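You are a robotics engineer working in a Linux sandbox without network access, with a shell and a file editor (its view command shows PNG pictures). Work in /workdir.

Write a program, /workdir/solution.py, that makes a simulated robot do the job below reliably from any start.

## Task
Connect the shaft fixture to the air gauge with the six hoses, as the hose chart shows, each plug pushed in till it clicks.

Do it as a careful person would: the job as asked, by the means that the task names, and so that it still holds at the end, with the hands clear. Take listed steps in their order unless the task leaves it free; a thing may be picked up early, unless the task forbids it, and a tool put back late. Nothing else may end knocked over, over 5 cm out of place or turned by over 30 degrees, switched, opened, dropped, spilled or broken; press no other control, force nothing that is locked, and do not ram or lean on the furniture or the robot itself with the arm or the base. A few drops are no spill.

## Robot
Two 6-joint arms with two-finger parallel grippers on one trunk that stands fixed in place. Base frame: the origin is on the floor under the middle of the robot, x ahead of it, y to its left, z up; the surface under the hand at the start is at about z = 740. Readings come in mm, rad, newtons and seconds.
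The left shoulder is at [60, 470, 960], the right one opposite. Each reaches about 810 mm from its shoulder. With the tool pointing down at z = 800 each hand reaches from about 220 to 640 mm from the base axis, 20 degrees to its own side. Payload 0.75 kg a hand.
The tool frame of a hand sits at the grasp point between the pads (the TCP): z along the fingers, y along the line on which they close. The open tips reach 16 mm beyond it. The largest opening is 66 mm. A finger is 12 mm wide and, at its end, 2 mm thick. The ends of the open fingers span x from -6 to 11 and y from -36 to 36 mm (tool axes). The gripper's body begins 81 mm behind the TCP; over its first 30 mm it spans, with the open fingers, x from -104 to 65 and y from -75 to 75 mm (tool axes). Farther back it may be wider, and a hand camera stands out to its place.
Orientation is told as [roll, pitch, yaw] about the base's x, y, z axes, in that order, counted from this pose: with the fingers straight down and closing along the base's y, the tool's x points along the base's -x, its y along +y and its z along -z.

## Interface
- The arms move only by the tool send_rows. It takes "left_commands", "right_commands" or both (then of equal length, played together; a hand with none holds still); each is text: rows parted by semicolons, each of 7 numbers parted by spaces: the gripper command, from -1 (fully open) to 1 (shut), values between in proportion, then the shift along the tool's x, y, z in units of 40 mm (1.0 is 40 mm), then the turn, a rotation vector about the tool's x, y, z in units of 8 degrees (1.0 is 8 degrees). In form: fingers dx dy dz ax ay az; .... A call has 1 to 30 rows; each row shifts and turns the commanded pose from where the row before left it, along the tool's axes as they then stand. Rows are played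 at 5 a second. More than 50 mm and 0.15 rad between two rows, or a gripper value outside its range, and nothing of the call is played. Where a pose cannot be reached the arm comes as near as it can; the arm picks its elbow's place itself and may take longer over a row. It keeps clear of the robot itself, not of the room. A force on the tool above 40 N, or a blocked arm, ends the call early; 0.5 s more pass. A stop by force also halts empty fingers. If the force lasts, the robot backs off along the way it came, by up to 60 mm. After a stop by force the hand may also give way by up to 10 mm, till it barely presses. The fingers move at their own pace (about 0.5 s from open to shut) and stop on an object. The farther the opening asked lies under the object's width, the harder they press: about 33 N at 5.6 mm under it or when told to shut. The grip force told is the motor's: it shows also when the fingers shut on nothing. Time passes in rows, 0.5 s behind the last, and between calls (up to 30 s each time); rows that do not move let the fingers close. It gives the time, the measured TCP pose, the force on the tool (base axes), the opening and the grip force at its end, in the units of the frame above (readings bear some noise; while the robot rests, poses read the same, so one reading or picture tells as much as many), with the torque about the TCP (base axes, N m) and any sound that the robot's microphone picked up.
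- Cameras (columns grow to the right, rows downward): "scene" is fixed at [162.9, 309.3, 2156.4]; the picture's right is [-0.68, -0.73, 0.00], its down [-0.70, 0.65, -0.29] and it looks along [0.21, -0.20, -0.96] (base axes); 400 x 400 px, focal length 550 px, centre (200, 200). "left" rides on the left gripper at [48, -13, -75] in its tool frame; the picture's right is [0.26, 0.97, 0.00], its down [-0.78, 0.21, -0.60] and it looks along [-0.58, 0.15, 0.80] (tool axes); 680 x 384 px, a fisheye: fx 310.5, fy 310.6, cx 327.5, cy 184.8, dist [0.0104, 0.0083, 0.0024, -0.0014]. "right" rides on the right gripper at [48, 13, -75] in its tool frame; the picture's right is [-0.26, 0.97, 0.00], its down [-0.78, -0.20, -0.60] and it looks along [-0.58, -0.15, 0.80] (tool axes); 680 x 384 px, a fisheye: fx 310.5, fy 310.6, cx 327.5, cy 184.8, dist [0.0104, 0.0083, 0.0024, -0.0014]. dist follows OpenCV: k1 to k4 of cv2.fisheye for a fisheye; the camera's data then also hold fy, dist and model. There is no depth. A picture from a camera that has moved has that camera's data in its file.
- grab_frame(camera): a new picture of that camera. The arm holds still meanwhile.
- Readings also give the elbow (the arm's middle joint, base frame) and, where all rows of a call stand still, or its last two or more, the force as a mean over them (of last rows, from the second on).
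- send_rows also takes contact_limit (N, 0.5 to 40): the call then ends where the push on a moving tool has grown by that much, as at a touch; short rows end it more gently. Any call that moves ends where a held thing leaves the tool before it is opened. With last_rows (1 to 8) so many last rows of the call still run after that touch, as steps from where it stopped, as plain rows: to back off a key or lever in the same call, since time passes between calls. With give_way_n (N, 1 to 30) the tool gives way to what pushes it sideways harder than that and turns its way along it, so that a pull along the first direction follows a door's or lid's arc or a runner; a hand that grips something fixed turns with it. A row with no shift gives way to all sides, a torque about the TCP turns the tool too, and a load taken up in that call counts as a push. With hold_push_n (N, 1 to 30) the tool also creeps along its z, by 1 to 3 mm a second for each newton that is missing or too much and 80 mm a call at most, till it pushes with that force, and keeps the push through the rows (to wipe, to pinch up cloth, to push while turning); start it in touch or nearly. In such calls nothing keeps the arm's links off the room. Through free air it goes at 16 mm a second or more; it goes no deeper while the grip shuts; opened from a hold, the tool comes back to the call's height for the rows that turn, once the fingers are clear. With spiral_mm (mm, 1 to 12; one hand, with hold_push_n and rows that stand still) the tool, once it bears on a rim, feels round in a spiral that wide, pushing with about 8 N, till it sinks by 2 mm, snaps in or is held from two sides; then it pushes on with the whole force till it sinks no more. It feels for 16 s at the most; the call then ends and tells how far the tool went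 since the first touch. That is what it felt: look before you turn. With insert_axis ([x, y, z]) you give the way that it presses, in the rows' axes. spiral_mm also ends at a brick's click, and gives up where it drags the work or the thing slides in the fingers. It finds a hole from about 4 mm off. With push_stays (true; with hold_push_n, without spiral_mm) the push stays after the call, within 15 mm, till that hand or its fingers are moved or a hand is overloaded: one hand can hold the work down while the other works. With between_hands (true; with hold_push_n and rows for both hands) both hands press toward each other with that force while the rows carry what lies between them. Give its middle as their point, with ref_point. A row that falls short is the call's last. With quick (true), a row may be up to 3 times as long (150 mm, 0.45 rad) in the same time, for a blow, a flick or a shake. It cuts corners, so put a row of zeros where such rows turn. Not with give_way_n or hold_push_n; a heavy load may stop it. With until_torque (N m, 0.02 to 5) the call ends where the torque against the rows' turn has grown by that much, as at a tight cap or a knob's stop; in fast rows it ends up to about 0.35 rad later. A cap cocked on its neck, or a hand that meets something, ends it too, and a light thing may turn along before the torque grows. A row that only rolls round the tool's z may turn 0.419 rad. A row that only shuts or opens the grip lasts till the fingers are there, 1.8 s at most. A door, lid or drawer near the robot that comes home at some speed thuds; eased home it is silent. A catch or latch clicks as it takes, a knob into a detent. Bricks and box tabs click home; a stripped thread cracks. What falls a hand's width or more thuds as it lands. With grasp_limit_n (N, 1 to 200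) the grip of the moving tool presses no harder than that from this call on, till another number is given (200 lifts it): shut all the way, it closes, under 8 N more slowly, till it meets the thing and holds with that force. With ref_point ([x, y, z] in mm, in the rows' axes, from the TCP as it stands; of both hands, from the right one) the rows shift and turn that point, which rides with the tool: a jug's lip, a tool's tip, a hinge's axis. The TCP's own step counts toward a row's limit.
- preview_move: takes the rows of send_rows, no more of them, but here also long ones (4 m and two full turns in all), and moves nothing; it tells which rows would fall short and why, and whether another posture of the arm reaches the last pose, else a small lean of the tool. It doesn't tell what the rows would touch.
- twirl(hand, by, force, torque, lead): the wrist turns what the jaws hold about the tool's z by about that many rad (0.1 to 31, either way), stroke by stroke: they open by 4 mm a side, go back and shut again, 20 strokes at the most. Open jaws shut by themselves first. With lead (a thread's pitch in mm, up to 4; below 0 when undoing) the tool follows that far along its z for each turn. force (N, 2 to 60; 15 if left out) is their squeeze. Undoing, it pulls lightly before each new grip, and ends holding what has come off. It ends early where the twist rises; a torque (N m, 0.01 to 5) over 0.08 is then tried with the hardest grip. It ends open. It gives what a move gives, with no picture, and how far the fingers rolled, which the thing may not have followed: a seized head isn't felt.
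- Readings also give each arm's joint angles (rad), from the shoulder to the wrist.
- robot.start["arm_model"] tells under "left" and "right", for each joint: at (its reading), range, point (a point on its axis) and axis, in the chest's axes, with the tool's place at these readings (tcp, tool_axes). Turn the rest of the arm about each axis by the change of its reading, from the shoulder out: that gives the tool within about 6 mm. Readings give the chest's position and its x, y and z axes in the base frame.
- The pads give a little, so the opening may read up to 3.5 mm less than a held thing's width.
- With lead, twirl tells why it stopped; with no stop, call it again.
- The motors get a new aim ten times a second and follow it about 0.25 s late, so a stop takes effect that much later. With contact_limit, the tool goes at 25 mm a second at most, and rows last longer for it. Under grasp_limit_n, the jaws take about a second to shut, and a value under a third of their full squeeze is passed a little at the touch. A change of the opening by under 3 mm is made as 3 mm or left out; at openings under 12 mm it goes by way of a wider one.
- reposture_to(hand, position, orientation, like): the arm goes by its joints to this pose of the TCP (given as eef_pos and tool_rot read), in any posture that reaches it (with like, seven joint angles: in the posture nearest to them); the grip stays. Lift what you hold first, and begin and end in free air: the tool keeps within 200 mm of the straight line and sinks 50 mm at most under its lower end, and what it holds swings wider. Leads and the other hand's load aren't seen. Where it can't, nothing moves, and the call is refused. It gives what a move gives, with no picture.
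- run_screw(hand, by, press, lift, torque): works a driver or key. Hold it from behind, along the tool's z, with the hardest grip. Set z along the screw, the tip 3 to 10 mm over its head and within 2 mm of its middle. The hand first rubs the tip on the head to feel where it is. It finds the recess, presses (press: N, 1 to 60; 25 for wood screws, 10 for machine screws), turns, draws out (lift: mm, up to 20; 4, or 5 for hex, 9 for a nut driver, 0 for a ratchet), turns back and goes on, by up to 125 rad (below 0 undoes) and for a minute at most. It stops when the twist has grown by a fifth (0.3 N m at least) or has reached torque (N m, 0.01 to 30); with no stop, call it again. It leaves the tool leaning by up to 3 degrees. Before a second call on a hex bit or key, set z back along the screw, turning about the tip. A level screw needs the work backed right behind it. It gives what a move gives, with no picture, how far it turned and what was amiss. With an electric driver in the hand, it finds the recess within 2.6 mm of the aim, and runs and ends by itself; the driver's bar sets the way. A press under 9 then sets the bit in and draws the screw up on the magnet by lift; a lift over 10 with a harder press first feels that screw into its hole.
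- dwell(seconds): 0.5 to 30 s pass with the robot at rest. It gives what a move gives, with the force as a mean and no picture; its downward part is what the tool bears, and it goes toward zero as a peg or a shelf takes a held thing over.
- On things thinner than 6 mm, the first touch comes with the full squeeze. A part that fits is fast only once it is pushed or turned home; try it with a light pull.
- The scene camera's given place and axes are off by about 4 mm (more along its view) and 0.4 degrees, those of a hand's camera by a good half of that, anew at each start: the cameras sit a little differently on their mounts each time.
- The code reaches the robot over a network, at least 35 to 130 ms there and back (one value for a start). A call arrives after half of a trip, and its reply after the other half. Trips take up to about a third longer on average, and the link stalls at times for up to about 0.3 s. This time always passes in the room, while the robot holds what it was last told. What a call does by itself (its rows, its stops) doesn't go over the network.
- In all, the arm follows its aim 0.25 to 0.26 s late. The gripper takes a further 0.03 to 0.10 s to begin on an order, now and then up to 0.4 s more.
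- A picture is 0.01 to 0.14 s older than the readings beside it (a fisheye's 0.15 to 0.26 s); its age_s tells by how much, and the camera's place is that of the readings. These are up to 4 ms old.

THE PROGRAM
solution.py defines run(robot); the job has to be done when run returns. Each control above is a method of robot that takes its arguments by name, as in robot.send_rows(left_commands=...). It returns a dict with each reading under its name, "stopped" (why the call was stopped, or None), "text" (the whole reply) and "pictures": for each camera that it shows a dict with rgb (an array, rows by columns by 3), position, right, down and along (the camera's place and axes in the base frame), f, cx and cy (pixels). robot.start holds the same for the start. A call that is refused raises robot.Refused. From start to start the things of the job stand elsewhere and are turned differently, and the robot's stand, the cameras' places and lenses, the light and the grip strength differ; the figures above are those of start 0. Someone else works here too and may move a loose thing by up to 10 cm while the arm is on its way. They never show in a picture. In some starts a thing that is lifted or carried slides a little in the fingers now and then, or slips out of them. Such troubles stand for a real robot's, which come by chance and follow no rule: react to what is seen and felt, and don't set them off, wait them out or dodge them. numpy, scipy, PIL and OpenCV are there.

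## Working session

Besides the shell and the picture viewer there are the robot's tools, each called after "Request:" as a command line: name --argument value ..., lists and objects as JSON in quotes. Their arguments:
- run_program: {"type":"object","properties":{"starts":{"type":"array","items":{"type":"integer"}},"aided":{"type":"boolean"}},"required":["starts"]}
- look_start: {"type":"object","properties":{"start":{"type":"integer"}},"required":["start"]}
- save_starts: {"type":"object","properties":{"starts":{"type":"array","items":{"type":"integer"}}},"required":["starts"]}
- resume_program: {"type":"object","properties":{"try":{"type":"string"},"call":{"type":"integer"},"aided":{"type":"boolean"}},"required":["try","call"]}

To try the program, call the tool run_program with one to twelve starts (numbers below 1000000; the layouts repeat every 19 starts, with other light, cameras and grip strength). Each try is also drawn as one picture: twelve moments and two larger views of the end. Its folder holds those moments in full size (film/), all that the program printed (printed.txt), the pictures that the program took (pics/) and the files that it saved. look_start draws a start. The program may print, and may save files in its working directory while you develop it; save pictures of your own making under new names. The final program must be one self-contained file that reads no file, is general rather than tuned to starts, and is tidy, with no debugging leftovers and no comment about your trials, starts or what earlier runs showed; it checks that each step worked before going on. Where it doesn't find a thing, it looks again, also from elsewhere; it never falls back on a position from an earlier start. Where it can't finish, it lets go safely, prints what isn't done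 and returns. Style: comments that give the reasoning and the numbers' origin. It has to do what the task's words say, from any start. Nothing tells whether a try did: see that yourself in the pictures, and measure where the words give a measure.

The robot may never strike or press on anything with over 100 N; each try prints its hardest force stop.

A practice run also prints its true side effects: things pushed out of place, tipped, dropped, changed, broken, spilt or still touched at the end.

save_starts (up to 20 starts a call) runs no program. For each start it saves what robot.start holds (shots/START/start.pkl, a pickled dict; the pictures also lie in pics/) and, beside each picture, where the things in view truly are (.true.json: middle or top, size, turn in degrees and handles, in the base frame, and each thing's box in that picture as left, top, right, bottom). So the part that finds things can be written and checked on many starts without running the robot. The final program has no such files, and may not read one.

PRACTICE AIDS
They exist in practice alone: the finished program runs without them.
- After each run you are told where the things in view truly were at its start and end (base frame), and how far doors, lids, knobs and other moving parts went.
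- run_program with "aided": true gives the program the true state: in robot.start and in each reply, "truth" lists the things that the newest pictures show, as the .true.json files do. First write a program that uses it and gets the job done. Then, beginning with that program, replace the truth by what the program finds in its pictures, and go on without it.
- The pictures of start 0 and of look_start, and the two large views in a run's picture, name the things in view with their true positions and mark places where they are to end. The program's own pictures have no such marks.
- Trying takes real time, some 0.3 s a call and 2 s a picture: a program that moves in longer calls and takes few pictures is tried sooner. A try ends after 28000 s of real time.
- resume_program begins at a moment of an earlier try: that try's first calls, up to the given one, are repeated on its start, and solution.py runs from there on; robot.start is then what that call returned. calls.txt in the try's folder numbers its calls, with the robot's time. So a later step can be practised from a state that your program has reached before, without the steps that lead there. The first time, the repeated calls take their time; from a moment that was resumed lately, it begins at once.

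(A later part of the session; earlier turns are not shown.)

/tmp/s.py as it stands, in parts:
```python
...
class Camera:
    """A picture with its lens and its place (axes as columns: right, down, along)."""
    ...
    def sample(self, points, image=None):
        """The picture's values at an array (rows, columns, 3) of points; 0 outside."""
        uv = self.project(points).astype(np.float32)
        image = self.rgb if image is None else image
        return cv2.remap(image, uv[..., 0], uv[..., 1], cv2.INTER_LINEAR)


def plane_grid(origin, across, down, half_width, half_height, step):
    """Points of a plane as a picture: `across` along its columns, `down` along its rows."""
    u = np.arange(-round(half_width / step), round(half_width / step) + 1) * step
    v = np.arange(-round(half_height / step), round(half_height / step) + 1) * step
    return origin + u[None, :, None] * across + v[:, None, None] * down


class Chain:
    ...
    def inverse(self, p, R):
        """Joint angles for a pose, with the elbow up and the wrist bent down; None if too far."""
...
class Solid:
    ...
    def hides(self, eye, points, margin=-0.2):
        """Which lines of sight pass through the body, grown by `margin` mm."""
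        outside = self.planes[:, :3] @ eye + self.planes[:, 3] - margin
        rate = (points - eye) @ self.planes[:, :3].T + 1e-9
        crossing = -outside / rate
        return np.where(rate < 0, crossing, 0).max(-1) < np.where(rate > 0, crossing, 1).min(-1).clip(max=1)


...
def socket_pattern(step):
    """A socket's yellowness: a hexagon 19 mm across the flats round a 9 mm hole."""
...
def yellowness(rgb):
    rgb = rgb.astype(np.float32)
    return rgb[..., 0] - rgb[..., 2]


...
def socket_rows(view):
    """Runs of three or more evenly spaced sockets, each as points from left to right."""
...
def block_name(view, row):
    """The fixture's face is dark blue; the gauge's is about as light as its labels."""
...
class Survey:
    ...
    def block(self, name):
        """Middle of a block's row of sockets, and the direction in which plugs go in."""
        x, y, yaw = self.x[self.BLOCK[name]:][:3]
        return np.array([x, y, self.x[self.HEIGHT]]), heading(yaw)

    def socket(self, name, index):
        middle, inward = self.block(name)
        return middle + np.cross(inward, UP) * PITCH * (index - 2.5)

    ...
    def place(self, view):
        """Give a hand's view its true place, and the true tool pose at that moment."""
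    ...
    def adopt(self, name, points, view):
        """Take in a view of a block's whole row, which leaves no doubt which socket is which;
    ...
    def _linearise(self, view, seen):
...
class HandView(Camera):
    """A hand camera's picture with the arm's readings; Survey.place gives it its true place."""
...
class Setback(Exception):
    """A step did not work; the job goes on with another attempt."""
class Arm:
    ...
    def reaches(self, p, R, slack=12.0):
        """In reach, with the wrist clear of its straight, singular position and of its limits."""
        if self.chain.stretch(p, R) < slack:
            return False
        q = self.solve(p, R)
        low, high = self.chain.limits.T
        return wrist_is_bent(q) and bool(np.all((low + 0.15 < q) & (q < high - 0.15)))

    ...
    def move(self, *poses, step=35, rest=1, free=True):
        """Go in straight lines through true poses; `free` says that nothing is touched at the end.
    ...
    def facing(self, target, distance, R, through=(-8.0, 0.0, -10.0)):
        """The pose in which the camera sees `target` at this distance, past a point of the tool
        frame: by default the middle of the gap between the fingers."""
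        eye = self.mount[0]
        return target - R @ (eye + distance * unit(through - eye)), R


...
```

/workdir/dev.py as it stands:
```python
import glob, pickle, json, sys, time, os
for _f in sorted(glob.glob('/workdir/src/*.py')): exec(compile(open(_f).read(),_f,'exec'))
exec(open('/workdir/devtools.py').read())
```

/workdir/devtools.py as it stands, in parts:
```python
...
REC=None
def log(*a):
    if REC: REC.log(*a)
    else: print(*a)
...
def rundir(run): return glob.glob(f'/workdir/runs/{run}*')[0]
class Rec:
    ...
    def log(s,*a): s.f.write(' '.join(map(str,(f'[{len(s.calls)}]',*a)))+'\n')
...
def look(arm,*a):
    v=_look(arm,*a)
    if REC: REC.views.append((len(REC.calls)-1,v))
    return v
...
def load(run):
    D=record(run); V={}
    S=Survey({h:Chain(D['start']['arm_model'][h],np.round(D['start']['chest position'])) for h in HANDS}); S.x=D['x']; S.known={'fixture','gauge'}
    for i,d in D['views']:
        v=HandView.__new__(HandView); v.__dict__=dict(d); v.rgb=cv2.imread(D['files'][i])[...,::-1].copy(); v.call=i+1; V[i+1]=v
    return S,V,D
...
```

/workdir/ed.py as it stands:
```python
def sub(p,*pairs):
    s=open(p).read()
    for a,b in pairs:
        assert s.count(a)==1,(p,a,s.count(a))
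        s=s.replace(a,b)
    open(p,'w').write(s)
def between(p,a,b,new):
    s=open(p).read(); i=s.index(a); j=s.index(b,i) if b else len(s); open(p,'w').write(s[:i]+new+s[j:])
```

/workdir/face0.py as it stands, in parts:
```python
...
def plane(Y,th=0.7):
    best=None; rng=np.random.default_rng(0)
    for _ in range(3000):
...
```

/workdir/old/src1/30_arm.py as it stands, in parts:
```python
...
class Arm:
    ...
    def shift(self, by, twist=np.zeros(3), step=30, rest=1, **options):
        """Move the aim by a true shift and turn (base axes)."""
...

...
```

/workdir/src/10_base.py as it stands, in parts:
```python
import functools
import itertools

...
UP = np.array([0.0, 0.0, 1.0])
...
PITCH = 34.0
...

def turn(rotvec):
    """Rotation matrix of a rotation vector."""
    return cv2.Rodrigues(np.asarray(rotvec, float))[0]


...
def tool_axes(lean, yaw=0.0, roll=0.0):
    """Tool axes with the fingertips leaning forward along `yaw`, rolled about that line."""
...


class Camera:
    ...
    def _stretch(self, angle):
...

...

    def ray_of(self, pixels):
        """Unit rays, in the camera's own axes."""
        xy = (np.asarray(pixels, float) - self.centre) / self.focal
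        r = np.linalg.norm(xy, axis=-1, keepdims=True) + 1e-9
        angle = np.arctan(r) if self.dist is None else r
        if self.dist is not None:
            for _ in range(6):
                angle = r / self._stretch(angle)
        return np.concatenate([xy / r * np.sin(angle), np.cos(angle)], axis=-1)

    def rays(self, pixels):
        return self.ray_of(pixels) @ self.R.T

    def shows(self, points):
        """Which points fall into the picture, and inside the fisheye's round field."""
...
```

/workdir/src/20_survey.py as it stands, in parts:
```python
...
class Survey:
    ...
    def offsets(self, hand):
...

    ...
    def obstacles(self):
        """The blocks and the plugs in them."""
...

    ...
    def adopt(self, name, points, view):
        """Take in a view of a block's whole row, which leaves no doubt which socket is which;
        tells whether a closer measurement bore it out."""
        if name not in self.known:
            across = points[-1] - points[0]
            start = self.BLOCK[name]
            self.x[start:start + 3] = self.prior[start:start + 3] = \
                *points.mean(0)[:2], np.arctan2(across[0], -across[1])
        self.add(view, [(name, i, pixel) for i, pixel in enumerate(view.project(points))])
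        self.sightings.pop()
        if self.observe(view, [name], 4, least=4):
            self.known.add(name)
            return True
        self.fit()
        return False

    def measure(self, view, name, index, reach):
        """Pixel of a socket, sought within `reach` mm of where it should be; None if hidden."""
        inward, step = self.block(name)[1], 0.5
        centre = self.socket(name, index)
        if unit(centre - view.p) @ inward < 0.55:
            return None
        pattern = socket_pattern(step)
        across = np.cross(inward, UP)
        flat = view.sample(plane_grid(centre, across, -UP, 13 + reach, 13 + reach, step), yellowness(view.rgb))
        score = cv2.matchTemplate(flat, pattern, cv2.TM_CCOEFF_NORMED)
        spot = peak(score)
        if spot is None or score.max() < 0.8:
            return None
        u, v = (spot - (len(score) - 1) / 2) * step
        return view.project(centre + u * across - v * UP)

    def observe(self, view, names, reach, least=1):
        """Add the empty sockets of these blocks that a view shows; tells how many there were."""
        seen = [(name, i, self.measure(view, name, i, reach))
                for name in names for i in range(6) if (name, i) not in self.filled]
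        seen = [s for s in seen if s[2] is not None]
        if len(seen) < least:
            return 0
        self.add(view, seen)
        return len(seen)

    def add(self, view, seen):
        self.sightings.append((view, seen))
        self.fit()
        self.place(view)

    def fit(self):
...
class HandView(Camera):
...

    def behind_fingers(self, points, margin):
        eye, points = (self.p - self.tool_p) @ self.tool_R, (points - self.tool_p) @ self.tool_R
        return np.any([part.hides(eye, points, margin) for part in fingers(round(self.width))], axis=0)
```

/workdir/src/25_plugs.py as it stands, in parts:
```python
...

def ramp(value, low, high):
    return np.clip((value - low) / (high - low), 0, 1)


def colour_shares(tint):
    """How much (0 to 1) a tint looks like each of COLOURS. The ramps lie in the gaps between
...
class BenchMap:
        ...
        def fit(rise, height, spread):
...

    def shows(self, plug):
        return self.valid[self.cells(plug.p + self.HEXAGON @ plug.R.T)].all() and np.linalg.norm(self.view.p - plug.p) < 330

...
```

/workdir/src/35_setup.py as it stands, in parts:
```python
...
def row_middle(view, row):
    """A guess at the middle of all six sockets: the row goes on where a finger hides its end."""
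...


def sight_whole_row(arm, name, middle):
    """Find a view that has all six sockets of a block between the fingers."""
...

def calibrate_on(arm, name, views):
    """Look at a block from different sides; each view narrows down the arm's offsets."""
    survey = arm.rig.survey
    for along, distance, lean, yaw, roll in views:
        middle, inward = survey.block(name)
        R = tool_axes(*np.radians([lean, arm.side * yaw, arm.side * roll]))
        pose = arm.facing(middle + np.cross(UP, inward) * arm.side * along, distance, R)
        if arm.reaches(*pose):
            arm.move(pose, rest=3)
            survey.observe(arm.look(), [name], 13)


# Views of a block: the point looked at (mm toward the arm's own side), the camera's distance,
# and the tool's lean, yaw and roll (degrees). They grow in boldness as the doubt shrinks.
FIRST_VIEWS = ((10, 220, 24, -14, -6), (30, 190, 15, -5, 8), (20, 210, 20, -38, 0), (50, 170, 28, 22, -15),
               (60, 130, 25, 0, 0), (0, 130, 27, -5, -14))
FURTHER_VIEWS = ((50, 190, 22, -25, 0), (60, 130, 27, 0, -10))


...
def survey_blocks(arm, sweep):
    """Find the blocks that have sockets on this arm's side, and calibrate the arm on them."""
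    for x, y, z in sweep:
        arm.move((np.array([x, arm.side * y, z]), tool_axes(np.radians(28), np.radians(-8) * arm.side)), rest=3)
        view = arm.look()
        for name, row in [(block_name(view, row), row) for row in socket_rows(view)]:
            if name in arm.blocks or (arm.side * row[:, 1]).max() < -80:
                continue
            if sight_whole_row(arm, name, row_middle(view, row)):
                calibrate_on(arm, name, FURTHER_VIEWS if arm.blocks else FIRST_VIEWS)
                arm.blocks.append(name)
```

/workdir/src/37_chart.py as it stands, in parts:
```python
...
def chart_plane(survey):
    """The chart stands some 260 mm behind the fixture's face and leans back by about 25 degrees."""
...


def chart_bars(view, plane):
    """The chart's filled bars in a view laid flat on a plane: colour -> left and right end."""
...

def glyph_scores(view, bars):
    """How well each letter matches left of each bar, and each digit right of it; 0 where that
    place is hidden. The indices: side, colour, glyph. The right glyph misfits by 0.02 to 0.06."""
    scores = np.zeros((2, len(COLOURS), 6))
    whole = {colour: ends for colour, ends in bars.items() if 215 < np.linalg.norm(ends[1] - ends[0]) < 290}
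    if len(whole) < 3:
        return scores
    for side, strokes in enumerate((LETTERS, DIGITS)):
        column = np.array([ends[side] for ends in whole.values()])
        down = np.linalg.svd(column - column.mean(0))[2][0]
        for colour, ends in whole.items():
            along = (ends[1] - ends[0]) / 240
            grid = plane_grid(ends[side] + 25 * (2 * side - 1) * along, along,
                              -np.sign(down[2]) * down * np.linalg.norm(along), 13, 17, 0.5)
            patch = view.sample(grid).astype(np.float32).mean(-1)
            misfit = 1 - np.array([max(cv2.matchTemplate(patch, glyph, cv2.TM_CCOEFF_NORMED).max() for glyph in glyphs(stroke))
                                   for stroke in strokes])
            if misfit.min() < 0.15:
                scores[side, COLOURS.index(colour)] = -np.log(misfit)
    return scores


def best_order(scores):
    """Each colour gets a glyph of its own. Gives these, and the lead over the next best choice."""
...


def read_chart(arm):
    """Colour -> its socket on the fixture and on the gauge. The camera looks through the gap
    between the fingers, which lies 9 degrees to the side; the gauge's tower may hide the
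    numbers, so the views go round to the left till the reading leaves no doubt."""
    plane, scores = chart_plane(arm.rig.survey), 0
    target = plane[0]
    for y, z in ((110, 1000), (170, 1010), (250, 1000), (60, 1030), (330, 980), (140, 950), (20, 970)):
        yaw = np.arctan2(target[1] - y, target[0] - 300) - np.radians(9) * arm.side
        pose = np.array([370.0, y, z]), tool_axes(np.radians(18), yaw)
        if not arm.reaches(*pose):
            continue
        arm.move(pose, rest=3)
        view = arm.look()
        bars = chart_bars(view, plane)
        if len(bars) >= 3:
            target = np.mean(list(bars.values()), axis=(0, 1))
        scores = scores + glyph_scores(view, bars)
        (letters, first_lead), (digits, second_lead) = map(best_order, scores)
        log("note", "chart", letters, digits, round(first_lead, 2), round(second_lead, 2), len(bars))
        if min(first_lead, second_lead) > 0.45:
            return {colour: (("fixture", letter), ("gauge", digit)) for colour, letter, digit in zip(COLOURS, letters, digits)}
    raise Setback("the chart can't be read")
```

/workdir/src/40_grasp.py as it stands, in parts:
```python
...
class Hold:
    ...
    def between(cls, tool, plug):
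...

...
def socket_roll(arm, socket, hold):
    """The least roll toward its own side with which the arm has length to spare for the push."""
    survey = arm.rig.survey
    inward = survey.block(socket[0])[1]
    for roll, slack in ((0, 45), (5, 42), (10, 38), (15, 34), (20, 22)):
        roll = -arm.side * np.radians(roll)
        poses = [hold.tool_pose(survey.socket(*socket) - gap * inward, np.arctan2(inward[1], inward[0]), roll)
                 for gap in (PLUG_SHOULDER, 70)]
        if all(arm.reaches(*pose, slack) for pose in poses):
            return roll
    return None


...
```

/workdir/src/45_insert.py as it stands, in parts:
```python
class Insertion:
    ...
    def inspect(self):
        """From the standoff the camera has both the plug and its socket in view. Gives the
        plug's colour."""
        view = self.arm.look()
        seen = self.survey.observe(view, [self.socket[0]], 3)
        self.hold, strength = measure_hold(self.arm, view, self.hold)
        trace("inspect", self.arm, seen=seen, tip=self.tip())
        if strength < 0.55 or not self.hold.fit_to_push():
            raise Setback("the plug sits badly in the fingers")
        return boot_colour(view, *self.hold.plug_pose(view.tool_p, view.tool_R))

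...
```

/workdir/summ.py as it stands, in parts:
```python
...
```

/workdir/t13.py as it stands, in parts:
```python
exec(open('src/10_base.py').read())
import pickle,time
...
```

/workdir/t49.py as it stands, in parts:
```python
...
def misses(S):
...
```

View /workdir/v/a.png

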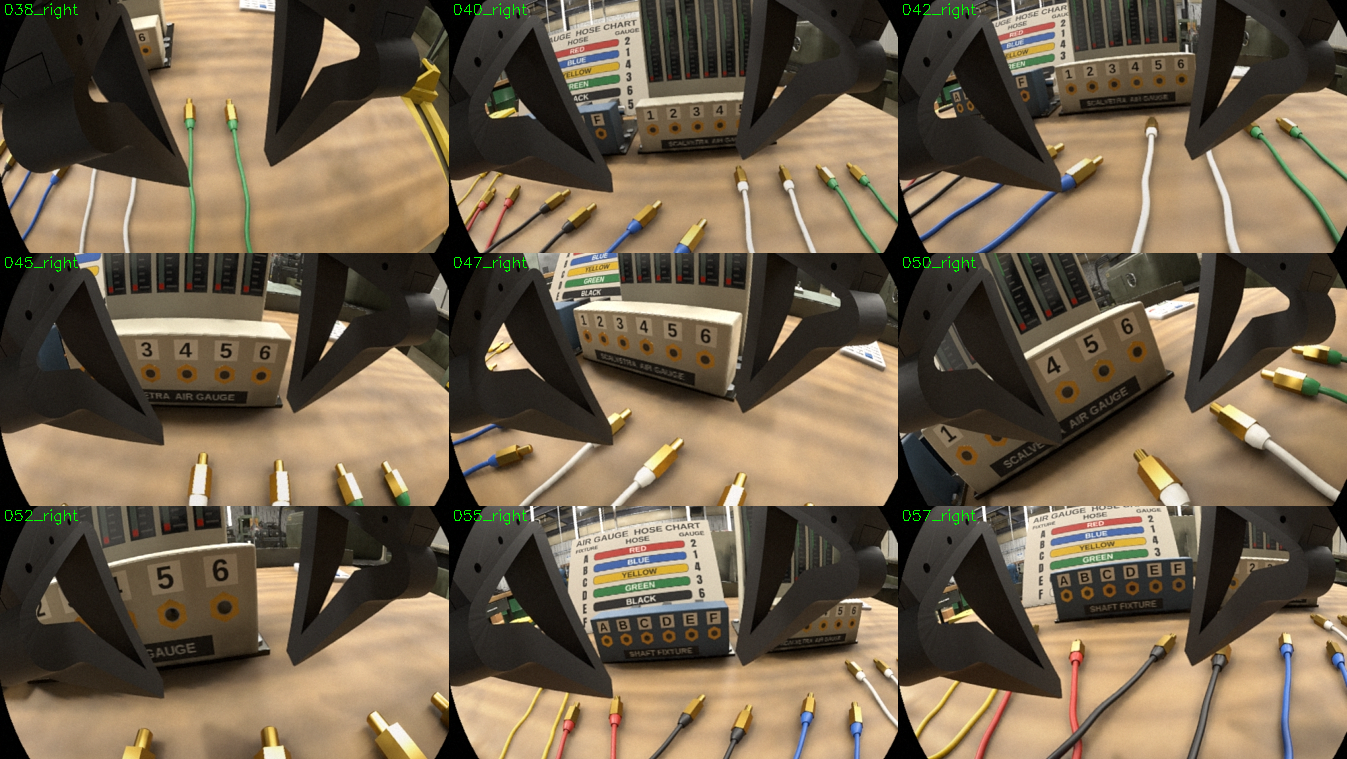

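```bash
cd /workdir; cat > t50.py <<'E'
from t49 import *
d=rundir('028_start35'); job=pickle.load(open(d+'/ck62.pkl','rb')); S=job.survey; arm=job.arms[1]
def view(n):
    data=json.load(open(f'{d}/pics/{n:03d}_right.json')); data['rgb']=cv2.imread(f'{d}/pics/{n:03d}_right.png')[...,::-1].copy()
    c=Camera(data); R=c.R@arm.mount[1].T; p=c.p-R@arm.mount[0]
    return S.place(HandView(data,'right',arm.chain.inverse(p,R),66.0,arm.mount))
S.sightings=S.sightings[:7]; S.known={'fixture'}; S.x[12:24]=0; S.fit()
if __name__=='__main__':
    print('left',S.x[24:27]); v=view(42); rows=[r for r in socket_rows(v) if block_name(v,r)=='gauge']; print(rows[0].round(1).tolist())
    print(S.adopt('gauge',rows[0],v),S.x[27:30],np.degrees(S.x[12:18]),S._linearise(*S.sightings[-1])[2])
    for n in (45,47,50,52):
        v=view(n); out=[]
        for i in range(6):
            inward=S.block('gauge')[1]; g=plane_grid(S.socket('gauge',i),np.cross(inward,UP),-UP,29,29,0.5)
            sc=cv2.matchTemplate(v.sample(g,yellowness(v.rgb)),socket_pattern(0.5),cv2.TM_CCOEFF_NORMED); k=np.unravel_index(sc.argmax(),sc.shape)
            out.append(f'{sc.max():.2f}@{(k[1]-32)/2:.0f},{(k[0]-32)/2:.0f}')
        print(n,out,[ (len(r),r.mean(0).round()) for r in socket_rows(v)])
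E
python t50.py
```

```text
left [520.45  21.27  -0.01]
[[544.1, -178.0, 779.1], [540.5, -211.8, 778.0], [537.0, -245.6, 777.0], [533.4, -279.4, 775.9], [529.9, -313.2, 774.9], [526.3, -347.0, 773.9]]
True [ 538.26 -264.75   -0.09] [-0.   -0.08 -0.03 -1.01  1.68 -0.55] [ 0.03 -0.   -0.03 -0.04 -0.03  0.02  0.02 -0.    0.04 -0.09 -0.02  0.02]
45 ['0.28@10,16', '0.88@13,7', '0.90@14,8', '0.91@16,8', '0.75@16,8', '0.90@-16,8'] [(4, array([ 529., -280.,  783.]))]
47 ['0.91@7,1', '0.91@8,2', '0.92@10,2', '0.94@10,3', '0.95@11,4', '0.32@0,-8'] [(6, array([ 537., -242.,  785.]))]
50 ['0.95@-14,0', '0.56@-14,1', '0.43@13,-10', '0.93@-14,1', '0.91@-13,2', '0.92@-12,2'] [(3, array([ 534., -302.,  784.]))]
52 ['0.16@16,-16', '0.31@-10,-16', '0.30@5,6', '0.92@16,1', '0.92@16,2', '0.68@-16,2'] []
```

```bash
cd /workdir; python - <<'E'
from ed import *
sub('src/10_base.py',('import functools\n','import copy\nimport functools\n'),
('''    def rays(self, pixels):
        return self.ray_of(pixels) @ self.R.T

''',''))
s=open('src/10_base.py').read(); i=s.index('    def ray_of'); j=s.index('    def shows'); s=s[:i]+s[j:]
s=s.replace('''def turn(rotvec):''','''def ramp(value, low, high):
    return np.clip((value - low) / (high - low), 0, 1)


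def turn(rotvec):''')
open('src/10_base.py','w').write(s)
open('devtools.py','a').write('''
def _ray_of(self,pixels):
    xy=(np.asarray(pixels,float)-self.centre)/self.focal; r=np.linalg.norm(xy,axis=-1,keepdims=True)+1e-9; angle=np.arctan(r) if self.dist is None else r
    if self.dist is not None:
        for _ in range(6): angle=r/self._stretch(angle)
    return np.concatenate([xy/r*np.sin(angle),np.cos(angle)],axis=-1)
Camera.rays=lambda s,p:_ray_of(s,p)@s.R.T
''')
sub('devtools.py',("    if REC: REC.views.append((len(REC.calls)-1,v))","""    if REC:
        if REC.views:
            i,old=REC.views[-1]; light=HandView.__new__(HandView); light.__dict__=old.__getstate__(); REC.views[-1]=(i,light)
        REC.views.append((len(REC.calls)-1,v))"""))
sub('src/25_plugs.py',('''def ramp(value, low, high):
    return np.clip((value - low) / (high - low), 0, 1)


''',''))
sub('src/20_survey.py',
('''    def measure(self, view, name, index, reach):
        """Pixel of a socket, sought within `reach` mm of where it should be; None if hidden."""
        inward, step = self.block(name)[1], 0.5
        centre = self.socket(name, index)
''','''    def row_shift(self, view, name):
        """How far from its expected place a row of empty sockets shows. That may be more than
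        half a pitch at first, so a place in plain view that has no socket counts against a shift."""
        (middle, inward), reach, pattern = self.block(name), 30, socket_pattern(1.0)
        across, rim = np.cross(inward, UP), len(pattern) // 2
        grid = plane_grid(middle, across, -UP, 2.5 * PITCH + reach + rim, reach + rim, 1.0)
        score = cv2.matchTemplate(view.sample(grid, yellowness(view.rgb)), pattern, cv2.TM_CCOEFF_NORMED)
        plain = cv2.erode((view.shows(grid) & ~view.behind_fingers(grid, 1.0)).astype(np.uint8), np.ones_like(pattern))
        votes = ramp(cv2.blur(cv2.dilate(score, np.ones((5, 5))), (3, 3)), 0.5, 0.9) - 0.7 * plain[rim:-rim, rim:-rim]
        v, u = np.mgrid[-reach:reach + 1, -reach:reach + 1]
        total = sum(votes[:, round(i * PITCH):][:, :2 * reach + 1] for i in range(6)) - (u ** 2 + v ** 2) / 45 ** 2
        return u.flat[total.argmax()] * across - v.flat[total.argmax()] * UP

    def measure(self, view, name, index, reach, shift=0.0):
        """Pixel of a socket, sought within `reach` mm of where it should be; None if hidden."""
        inward, step = self.block(name)[1], 0.5
        centre = self.socket(name, index) + shift
'''),
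('''    def observe(self, view, names, reach, least=1):
        """Add the empty sockets of these blocks that a view shows; tells how many there were."""
        seen = [(name, i, self.measure(view, name, i, reach))
                for name in names for i in range(6) if (name, i) not in self.filled]
        seen = [s for s in seen if s[2] is not None]
        if len(seen) < least:
            return 0
        self.add(view, seen)
        return len(seen)

    def add(self, view, seen):
        self.sightings.append((view, seen))
        self.fit()
        self.place(view)
''','''    def observe(self, view, name, reach, least=1, shift=0.0):
        """Add the empty sockets of a block that a view shows; tells whether there were enough."""
        seen = [(name, i, self.measure(view, name, i, reach, shift)) for i in range(6) if (name, i) not in self.filled]
        seen = [s for s in seen if s[2] is not None]
        if len(seen) >= least:
            self.add(view, seen)
        return len(seen) >= least

    def add(self, view, seen):
        self.sightings.append((view.without_picture(), seen))
        self.fit()
        self.place(view)

    def misfit(self, hand):
        """In pixels, for the worst of an arm's views: about 1 at most if all is well."""
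        return max(np.sqrt(np.mean(self._linearise(self.place(view), seen)[2] ** 2))
                   for view, seen in self.sightings if view.hand == hand)

    def forget(self, hand):
        """Drop all that one arm has seen of the sockets."""
        self.sightings = [(view, seen) for view, seen in self.sightings if view.hand != hand]
        self.known = {name for _, seen in self.sightings for name, _, _ in seen}
        self.fit()
'''),
('self.observe(view, [name], 4, least=4)','self.observe(view, name, 4, least=4)'),
('''    def behind_fingers(self, points, margin):''','''    def without_picture(self):
        light = copy.copy(self)
        light.rgb = light.log_rgb = None
        return light

    def behind_fingers(self, points, margin):'''))
sub('src/45_insert.py',('''        seen = self.survey.observe(view, [self.socket[0]], 3)''','''        self.survey.observe(view, self.socket[0], 3)'''),('seen=seen, tip','tip'))
between('src/35_setup.py','def calibrate_on','# Views of a block','''def calibrate_on(arm, name, views):
    """Look at a block from different sides; each view narrows down the arm's offsets. Tells
    whether most of the views showed sockets and all agree."""
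    survey, good = arm.rig.survey, 0
    for along, distance, lean, yaw, roll in views:
        middle, inward = survey.block(name)
        poses = [arm.facing(middle + np.cross(UP, inward) * arm.side * along, distance,
                            tool_axes(*np.radians([lean - less, arm.side * yaw, arm.side * roll]))) for less in (0, 4, 8)]
        pose = next((pose for pose in poses if arm.reaches(*pose)), None)
        if pose is not None:
            arm.move(pose, rest=3)
            view = arm.look()
            good += survey.observe(view, name, 6, least=2, shift=survey.row_shift(view, name))
    log("note", "calibrated", arm.hand, name, good, round(survey.misfit(arm.hand), 1))
    return good >= len(views) / 2 and survey.misfit(arm.hand) < 2.5


''')
sub('src/35_setup.py',('''            if sight_whole_row(arm, name, row_middle(view, row)):
                calibrate_on(arm, name, FURTHER_VIEWS if arm.blocks else FIRST_VIEWS)
                arm.blocks.append(name)''','''            if not sight_whole_row(arm, name, row_middle(view, row)):
                continue
            if not calibrate_on(arm, name, FURTHER_VIEWS if arm.blocks else FIRST_VIEWS):
                arm.blocks = []
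                arm.rig.survey.forget(arm.hand)
                raise Setback(f"the {arm.hand} camera's views of the {name} do not agree")
            arm.blocks.append(name)'''))
sub('src/40_grasp.py',('''    """The least roll toward its own side with which the arm has length to spare for the push."""''','''    """The least roll with which the arm can push. Toward its own side, a roll leaves it more
    length to spare at the far sockets; the other way, it keeps the wrist bent at the near ones."""'''),
('((0, 45), (5, 42), (10, 38), (15, 34), (20, 22))','((0, 45), (5, 42), (-5, 45), (10, 38), (-10, 45), (15, 34), (-15, 45), (20, 22))'))
E
cat > t51.py <<'E'
from t50 import *
v=view(42); rows=[r for r in socket_rows(v) if block_name(v,r)=='gauge']; S.adopt('gauge',rows[0],v)
x0=S.x.copy()
for n in (45,47,50,52): print(n,S.row_shift(view(n),'gauge'))
for n in (45,47,50,52):
    v=view(n); sh=S.row_shift(v,'gauge'); print(n,sh,S.observe(v,'gauge',6,2,sh),S.x[27:30],np.degrees(S.x[12:18]))
v=view(57); rows=[r for r in socket_rows(v) if block_name(v,r)=='fixture']; print(S.adopt('fixture',rows[0],v))
for n in (59,62):
    v=view(n); sh=S.row_shift(v,'fixture'); print(n,sh,S.observe(v,'fixture',6,2,sh),S.x[24:30],np.degrees(S.x[12:18]))
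print(misses(S))
E
python t51.py; python t49.py 028_start40 028_start47 2>&1 | tail -8
```

```text
45 [ -1.41 -14.93  -7.  ]
47 [-0.85 -8.96 -2.  ]
50 [ 1.41 14.93  1.  ]
52 [ -1.41 -14.93   0.  ]
45 [ -1.41 -14.93  -7.  ] True [ 529.92 -275.14   -0.16] [ 0.   -0.48  0.11  1.37  0.78  0.08]
47 [-1.46 -8.88 15.  ] True [ 530.01 -288.36   -0.19] [ 0.   -0.81  1.08 -1.17  1.68  4.07]
50 [ 5.54 29.48 -0.  ] True [ 539.55 -242.8    -0.02] [-0.    0.28 -0.83  0.42  1.07 -5.9 ]
52 [ 0.07  4.   -0.  ] True [ 539.3  -239.18   -0.01] [-0.    0.37 -0.55 -2.55  0.31 -3.29]
True
59 [ 0. -0.  0.] True [ 529.54   30.56    0.01  531.7  -225.22    0.01] [ 1.71  0.3  -0.29 -3.47  0.08 -2.26]
62 [ 0. -0. -1.] True [ 529.41   30.43    0.01  531.65 -225.2     0.01] [ 1.73  0.26 -0.27 -3.49  0.1  -2.22]
lf6:0.1 lf4:0.1 lf4:0.2 lf5:0.1 lf4:0.1 lf3:0.3 lf2:0.1 rg6:0.2 rg4:38.4 rg5:26.7 rg4:0.2 rg2:0.7 rf6:0.1 rf4:0.1 rf2:0.4
replay differs at 59: send_rows grab_frame
028_start40 [['fixture'], ['gauge']] ['left', 'right'] {'A': 'l', 'B': 'l', 'C': 'l', 'D': 'l', 'E': 'l', 'F': '', '1': 'r', '2': 'r', '3': 'r', '4': 'r', '5': 'r', '6': 'r'}
lf6:0.2 lf6:0.3 lf4:0.4 lf5:0.2 lf4:0.1 lf3:0.3 lf3:0.2 rg6:0.4 rg5:0.4 rg5:0.4 rg4:0.6 rg3:0.9
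replay differs at 61: send_rows grab_frame
028_start47 [['fixture'], ['gauge']] ['left', 'right'] {'A': 'l', 'B': 'l', 'C': 'l', 'D': 'l', 'E': 'l', 'F': '', '1': 'r', '2': 'r', '3': 'r', '4': 'r', '5': 'r', '6': 'r'}
lf6:0.2 lf5:0.2 lf4:0.3 lf6:0.3 lf4:0.2 lf3:0.3 lf2:0.5 rg6:0.3 rg4:0.0 rg4:0.1 rg5:0.3 rg4:0.4 rg3:0.4
```

```bash
cd /workdir; for s in 36 37 39 41 45 47 49 50 52; do python summ.py 028_start$s | grep -E '^028|!|tug|NOCLICK|chart| p p|REFUSED' | sed -E 's/\{order[^}]*\}//g; s/\[0, 1, 2, 3, 4, 5\] \[1, 0, 3, 2, 5, 4\]/ok/g' | cut -c1-230; done
```

```text
028_start36
 {chart [5, 4, 3, 2, 1, 0] [1, 0, 3, 2, 5, 4] 0.0 0.56 5} {chart ok 0.0 1.38 5} {chart ok 1.83 2.31 5} 
 [366] black: {6 [452, -75] 0} rG3.6 ! the fingers did not close on the black plug.
 [470] yellow: {4 [413, -26] -41} rG14.4 p p NOCLICK snap@30 d=12.8 done 
028_start37
 {chart [5, 4, 3, 2, 1, 0] [1, 0, 3, 4, 5, 2] 0.0 0.0 5} {chart ok 0.88 0.71 5} 
 [83] blue: {B [378, -46] 14} lG14.3 p p p snap@23 d=14.3 done
 [364] black: {6 [479, -51] -7} rG14.3 p ! the plug sits badly in the fingers. ! while laying the plug down: there is no clear way.
028_start39
 {chart ok 1.24 0.88 5} 
028_start41
 {chart [5, 4, 3, 2, 1, 0] [1, 0, 3, 4, 2, 5] 0.0 0.0 5} {chart ok 1.57 0.77 5} 
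 [234] white: {F [419, -276] -14} rG14.4 p p snap@23 d=14.8 done
 [275] white: {5 [404, -330] -66} rG14.4 p NOCLICK snap@32 d=8.5 done 
 [368] black: {6 [477, -65] 7} rG14.7 ! the plug sits badly in the fingers. put
028_start45
 {chart [5, 4, 3, 2, 1, 0] [1, 0, 3, 2, 5, 4] 0.0 0.44 5} {chart ok 1.77 1.37 5} 
 [255] red: {2 [403, 22] -5} rG0.0 ! the fingers did not close on the red plug.
 [330] black: {E [488, 2] -12} rG14.3 ! the plug sits badly in the fingers. put
028_start47
 {chart [5, 4, 3, 2, 1, 0] [1, 0, 3, 2, 5, 4] 0.0 0.07 5} {chart ok 1.41 1.07 5} 
 [96] black: {6 [452, -102] -15} rG14.3 p NOCLICK snap@24 d=12.4 done 
 [371] red: {2 [475, 24] -10} ! the red plug has moved out of reach.
 [376] red: {2 [475, 23] -11} ! the red plug has moved out of reach.
 [381] red: {2 [474, 23] -10} {tug [449, 28] -13} lG3.1
 [507] yellow: {4 [417, -29] -41} rG14.3 p NOCLICK snap@20 d=10.9 done 
 [563] green: {3 [513, -373] -56} ! the green plug has moved out of reach.
028_start49
 {chart ok 1.65 0.8 5} 
 [278] red: {2 [424, -24] -49} rG14.0 ! the plug sits badly in the fingers. put
028_start50
 {chart [5, 4, 3, 2, 1, 0] [1, 0, 3, 2, 5, 4] 0.0 0.81 5} {chart ok 1.46 1.96 5} 
 [117] blue: {1 [429, -154] -51} rG14.6 ! the plug sits badly in the fingers. put
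 [280] white: {F [398, -160] -87} rG14.6 p p snap@23 d=17.3 done
 [353] black: {E [512, -55] -23} rG0.0 ! the fingers did not close on the black plug. ! while getting clear: stopped in row 3 (right hand): the force on the 
 [385] black: {E [512, -55] -21} ! stopped in row 5 (right hand): the force on the tool passed its limit
 [414] black: {E [513, -55] -21} {tug [489, -46] -21} rG3.4
028_start52
 {chart [5, 4, 3, 2, 1, 0] [1, 0, 3, 2, 5, 4] 0.0 0.72 5} {chart ok 1.65 1.56 5} 
 [162] white: {F [490, -312] -18} rG14.6 p p snap@25 d=13.8 done
 [341] yellow: {C [475, 193] 10} lG14.6 p NOCLICK snap@20 d=11.1 done
 [391] yellow: {4 [386, -48] -57} rG14.6 p p snap@25 d=15. done 
```

```bash
cd /workdir; python - <<'E'
from ed import *
sub('src/20_survey.py',
('''        """How far from its expected place a row of empty sockets shows. That may be more than
        half a pitch at first, so a place in plain view that has no socket counts against a shift."""''',
'''        """How far from its expected place a row of empty sockets shows. That may be more than
        half a pitch at first, so a place in plain view that has no socket counts against a shift.
        None if a shift by one more pitch fits about as well, as when the fingers hide both ends."""'''),
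('''        total = sum(votes[:, round(i * PITCH):][:, :2 * reach + 1] for i in range(6)) - (u ** 2 + v ** 2) / 45 ** 2
        return u.flat[total.argmax()] * across - v.flat[total.argmax()] * UP
''','''        total = sum(votes[:, round(i * PITCH):][:, :2 * reach + 1] for i in range(6)) - (u ** 2 + v ** 2) / 45 ** 2
        best = np.unravel_index(total.argmax(), total.shape)
        rival = total[np.abs(u - u[best]) > PITCH / 2].max()
        return u[best] * across - v[best] * UP if total[best] > rival + 0.3 else None
'''),('), 30, socket_pattern(1.0)','), 36, socket_pattern(1.0)'))
between('src/35_setup.py','def calibrate_on','# Views of a block','''def calibrate_on(arm, name, views):
    """Look at a block from different sides; each view narrows down the arm's offsets. A view
    that leaves doubt which socket is which waits for the others. Tells whether most of the
    views were of use and all agree."""
    survey, waiting, good = arm.rig.survey, [], 0
    for along, distance, lean, yaw, roll in views:
        middle, inward = survey.block(name)
        poses = [arm.facing(middle + np.cross(UP, inward) * arm.side * along, distance,
                            tool_axes(*np.radians([lean - less, arm.side * yaw, arm.side * roll]))) for less in (0, 4, 8)]
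        pose = next((pose for pose in poses if arm.reaches(*pose)), None)
        if pose is None:
            continue
        arm.move(pose, rest=3)
        for view in [arm.look()] + waiting:
            waiting = [other for other in waiting if other is not view]
            shift = survey.row_shift(survey.place(view), name)
            if shift is None:
                waiting.append(view)
            else:
                good += survey.observe(view, name, 6, least=2, shift=shift)
            log("calib", None if shift is None else shift.round(), good)
    log("note", "calibrated", arm.hand, name, good, round(survey.misfit(arm.hand), 1))
    return good >= len(views) / 2 and survey.misfit(arm.hand) < 2.5


''')
sub('src/35_setup.py',('''FIRST_VIEWS = ((10, 220, 24, -14, -6), (30, 190, 15, -5, 8), (20, 210, 20, -38, 0), (50, 170, 28, 22, -15),
               (60, 130, 25, 0, 0), (0, 130, 27, -5, -14))''','''FIRST_VIEWS = ((10, 220, 24, -14, -6), (20, 210, 20, -38, 0), (30, 190, 15, -5, 8), (50, 170, 28, 22, -15),
               (60, 130, 25, 0, 0), (0, 130, 27, -5, -14))'''))
sub('src/37_chart.py',('def glyph_scores(view, bars):','def glyph_scores(view, bars, obstacles):'),
('''            patch = view.sample(grid)''','''            middle = grid[8:-8:4, 12:-12:4]
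            if view.behind_fingers(middle, 1.0).any() or any(part.hides(view.p, middle).any() for part in obstacles):
                continue
            patch = view.sample(grid)'''),
('glyph_scores(view, bars)\n        (letters','glyph_scores(view, bars, arm.rig.survey.obstacles())\n        (letters'),
('''    target = plane[0]
''','''    target, lead = plane[0] - 50 * plane[1], 0
'''),
('''        if min(first_lead, second_lead) > 0.45:
            return {colour: (("fixture", letter), ("gauge", digit)) for colour, letter, digit in zip(COLOURS, letters, digits)}
    raise Setback("the chart can't be read")
''','''        lead = min(first_lead, second_lead)
        if lead > 1.2:
            break
    if lead < 0.45:
        raise Setback("the chart can't be read")
    return {colour: (("fixture", letter), ("gauge", digit)) for colour, letter, digit in zip(COLOURS, letters, digits)}
'''),
('''so the views go round to the left till the reading leaves no doubt."""''','''so the views go round to the left till the reading leaves no doubt. One clear view
    gives a lead of 0.6 or more."""'''))
E
cat > t51.py <<'E'
from t50 import *
v=view(42); rows=[r for r in socket_rows(v) if block_name(v,r)=='gauge']; S.adopt('gauge',rows[0],v)
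for n in (45,47,50,52): print(n,S.row_shift(view(n),'gauge'))
for n in (45,47,45,50,52):
    v=view(n); sh=S.row_shift(v,'gauge'); print(n,sh,sh is not None and S.observe(v,'gauge',6,2,sh),S.x[27:30],np.degrees(S.x[12:18]))
print(misses(S))
E
python t51.py
cat > t52.py <<'E'
from dev import *
import re
for st in (36,37,39,41,45,47,49,50,52):
    run=f'028_start{st}'; S,V,D=load(run); out=[]
    for c in map(int,re.findall(r'\[(\d+)\] note chart',open(rundir(run)+'/out.txt').read())):
        v=V[c]; B=chart_bars(v,chart_plane(S)); sc=glyph_scores(v,B,S.obstacles())
        out.append(' '.join(f"{''.join(map(str,best_order(s)[0]))}:{best_order(s)[1]:.2f}/{int((abs(s).sum(1)>0).sum())}" for s in sc))
    print(st,round(np.mean(list(B.values()),axis=(0,1))[1]-S.block('fixture')[0][1]),' | '.join(out))
E
python t52.py
```

```text
45 None
47 [-0.85 -8.96 -2.  ]
50 [ 1.41 14.93  1.  ]
52 None
45 None False [ 538.26 -264.75   -0.09] [-0.   -0.08 -0.03 -1.01  1.68 -0.55]
47 [-0.85 -8.96 -2.  ] True [ 535.02 -284.16   -0.17] [ 0.   -0.38  0.16 -0.5   2.08  2.81]
45 [-0.51 -2.96 -6.  ] True [ 526.83 -290.62   -0.19] [ 0.   -1.07  1.61 -1.53  1.44  4.75]
50 [ 5.95 30.42 -0.  ] True [ 539.55 -242.79   -0.02] [-0.    0.28 -0.83  0.42  1.07 -5.9 ]
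52 [ 0.07  4.   -0.  ] True [ 539.3  -239.18   -0.01] [-0.    0.37 -0.55 -2.55  0.31 -3.29]
lf6:0.1 lf4:0.1 lf4:0.2 lf5:0.1 lf4:0.1 lf3:0.3 lf2:0.2 rg6:0.2 rg5:24.6 rg4:36.0 rg4:0.2 rg2:0.9
36 93 543210:0.00/0 103254:0.50/5 | 012345:0.00/4 103254:0.00/4 | 012345:1.02/5 103254:0.85/5
37 123 543210:0.00/0 103542:0.00/3 | 012345:0.90/5 103254:0.80/5
39 41 012345:0.00/3 103254:0.85/5
41 120 543210:0.00/0 103425:0.00/3 | 012345:1.71/5 103254:0.79/5
45 91 543210:0.00/0 103254:0.39/5 | 012345:1.78/5 103254:0.90/5
47 120 543210:0.00/0 103254:0.06/5 | 012345:1.42/5 103254:1.09/5
49 -32 012345:1.67/5 103245:0.00/4
50 90 543210:0.00/0 103254:0.79/5 | 012345:1.33/5 103254:1.06/5
52 108 543210:0.00/0 103254:0.72/5 | 012345:1.70/5 103254:0.90/5
```

```bash
cd /workdir; python - <<'E'
from ed import *
sub('src/20_survey.py',('''        votes = ramp(cv2.blur(cv2.dilate(score, np.ones((5, 5))), (3, 3)), 0.5, 0.9) - 0.7 * plain[rim:-rim, rim:-rim]
''','''        hit = ramp(cv2.blur(cv2.dilate(score, np.ones((9, 9))), (5, 5)), 0.55, 0.85)
        votes = hit - (1 - hit) * plain[rim:-rim, rim:-rim]
'''))
sub('src/37_chart.py',('view.behind_fingers(middle, 1.0)','view.behind_fingers(middle, 0.0)'))
sub('src/35_setup.py',('survey.observe(view, name, 6, least=2','survey.observe(view, name, 8, least=2'))
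E
sed -i "s/S.observe(v,'gauge',6/S.observe(v,'gauge',8/" t51.py; python t51.py; python t52.py | cut -c1-110 | head -9
cat > t53.py <<'E'
# row_shift under artificial errors of the block's place: must be right or None
from t49 import *
rng=np.random.default_rng(0)
for run in ('028_start36','028_start38','028_start47','028_start49','028_start52'):
    S,V,D=load(run); out=[]; x0=S.x.copy()
    for c,v in V.items():
        if c>56 or v.R[2,2]<-0.7 or v.p[2]>1000: continue
        S.x=x0.copy(); S.place(v); name='fixture' if v.hand=='left' or v.p[1]>-80 else 'gauge'; s=''
        for dy in (-28,-19,-10,0,10,19,28):
            S.x=x0.copy(); S.x[S.BLOCK[name]+1]+=dy; S.x[S.BLOCK[name]]+=rng.normal()*3; S.x[S.BLOCK[name]+2]+=rng.normal()*0.04
            sh=S.row_shift(v,name); s+='.' if sh is None else '+' if abs(sh[1]+dy)<9 else 'X'
        out.append(v.hand[0]+name[0]+s)
    print(' '.join(out))
E
python t53.py
```

```text
45 None
47 [ 2.36 24.89 -0.  ]
50 [ 1.13 11.95 -0.  ]
52 None
45 None False [ 538.26 -264.75   -0.09] [-0.   -0.08 -0.03 -1.01  1.68 -0.55]
47 [ 2.36 24.89 -0.  ] True [ 538.6  -241.23   -0.02] [-0.    0.08 -0.04 -3.8   0.1  -1.71]
45 [-0. -0.  0.] True [ 539.7  -240.07   -0.02] [-0.    0.32 -0.36 -3.54  0.2  -2.06]
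50 [-0. -0.  0.] True [ 539.51 -239.54   -0.02] [-0.    0.34 -0.41 -3.45  0.24 -2.26]
52 [-0. -0.  0.] True [ 539.62 -239.44   -0.02] [-0.    0.37 -0.45 -3.44  0.25 -2.28]
lf6:0.1 lf4:0.1 lf4:0.2 lf5:0.1 lf4:0.1 lf3:0.3 lf2:0.2 rg6:0.2 rg5:0.2 rg4:0.4 rg4:0.1 rg2:0.2
36 93 543210:0.00/0 103254:0.50/5 | 012345:0.00/4 103254:0.00/4 | 012345:1.02/5 103254:0.85/5
37 123 543210:0.00/0 103542:0.00/3 | 012345:0.90/5 103254:0.80/5
39 41 012345:0.00/4 103254:0.85/5
41 120 543210:0.00/0 103425:0.00/3 | 012345:1.71/5 103254:0.79/5
45 91 543210:0.00/0 103254:0.39/5 | 012345:1.78/5 103254:0.90/5
47 120 543210:0.00/0 103254:0.06/5 | 012345:1.42/5 103254:1.09/5
49 -32 012345:1.67/5 103245:0.00/4
50 90 543210:0.00/0 103254:0.79/5 | 012345:1.33/5 103254:1.06/5
52 108 543210:0.00/0 103254:0.72/5 | 012345:1.70/5 103254:0.90/5
lf+++++++ lf+++++++ lf+++++++ lf++++... lf++++... lf++++X++ lf+++++++ lf++++... lf..++..X rg+++++++ rg+++++++ rg++++++. rg...++++ rg+++++++ rg+++++++ rg...++++ rf+++++++ rf+++++++ rfX..++++ rf+++++++
lf+++++++ lf+++++++ lf+++++++ lf+++++++ lf++++..X lf.++++++ lf+++++++ lf++++... lf.+.+..X rg+++++++ rg+++++++ rg++++..X rgX..++++ rg++++..X rg+X+++++ rgX..++++ rf+++++++ rf+++++++ rf..+++++ rf+++++++
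lf+++++++ lf+++++++ lf+++++++ lf+++++++ lf++++..X lf+++++++ lf+++++++ lf++++... lfX..+... rg+++++++ rg+++++++ rg.++++.. rgX..++++ rgX+++.+. rg+++++++ rgX..++++ rf+++++++ rf+++++++ rfX..++++ rf+++++++
lf+++++++ lf+++++++ lf++++++. lf++++..X lf+++++++ lf+++++++ lf++++... lf..++..X lf+++++++ rg+++++++ rg+++++++ rg++++..X rgX..++++ rg+++.... rg+++++++ rg...++++ rf+++++++ rf+++++++ rfX..++++ rf+++++++
lf+++++++ lf+++++++ lf+++++++ lf+++++.. lf++++..X lf+++++++ lf+++++++ lf++++..X lfX.++..X rg+++++++ rg+++++++ rg++++..X rg...++++ rg++++... rg+++++++ rgX..++++ rf+++++++ rf+++++++ rf+++++++ rf+++++++ rf...++++
```

```bash
cd /workdir && ls && wc -l src/*.py && cat head.txt && cat build.py && cat flow.py
```

```text
__pycache__
aims.py
ba.py
ba2.py
build.py
calls.py
dev.py
devtools.py
ed.py
face0.py
flow.py
fr.py
head.txt
hist.py
lib0.py
lint.py
mont.py
old
pics
pushes.py
res.py
runs
shots
show.py
solution.py
src
start0
summ.py
t1.py
t10.py
t11.py
t12.py
t13.py
t14.py
t15.py
t16.py
t17.py
t18.py
t19.py
t2.py
t20.py
t21.py
t22.py
t23.py
t24.py
t25.py
t26.py
t27.py
t3.py
t30.py
t31.py
t4.py
t40.py
t41.py
t42.py
t43.py
t44.py
t45.py
t46.py
t47.py
t48.py
t49.py
t5.py
t50.py
t51.py
t52.py
t53.py
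t6.py
t7.py
t8.py
t9.py
v
   151 src/10_base.py
   141 src/15_shapes.py
   318 src/20_survey.py
   224 src/25_plugs.py
   208 src/30_arm.py
    94 src/35_setup.py
   106 src/37_chart.py
   137 src/40_grasp.py
   128 src/45_insert.py
   351 src/50_handling.py
   236 src/60_job.py
  2094 total
"""Connect the shaft fixture to the air gauge."""
import glob,re,sys
parts=[open('/workdir/head.txt').read().rstrip('\n')]
for i,f in enumerate(sorted(glob.glob('/workdir/src/*.py'))):
    L=[l for l in open(f).read().split('\n') if not re.match(r'\s*(log\(|trace\(|checkpoint\(|view\.hold = )',l)]
    parts.append('\n'.join(L).strip('\n'))
text=parts[0]+'\n'+'\n\n\n'.join(parts[1:])+'\n'
compile(text,'solution.py','exec'); open(sys.argv[1] if len(sys.argv)>1 else '/workdir/solution.py','w').write(text); print(text.count('\n'),'lines')
import sys; sys.path.insert(0,'/workdir')
import dev
def run(robot):
    robot=dev.Rec(robot); jobs=[]; init=dev.Job.__init__; dev.print=dev.log
    def hook(s,r): init(s,r); jobs.append(s)
    dev.Job.__init__=hook
    try: dev.run(robot)
    except Exception: robot.f.write(dev.traceback.format_exc()); print('CRASH')
    finally: robot.save(jobs[0].rig); print(len(jobs[0].survey.filled),len(jobs[0].clicked))
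```

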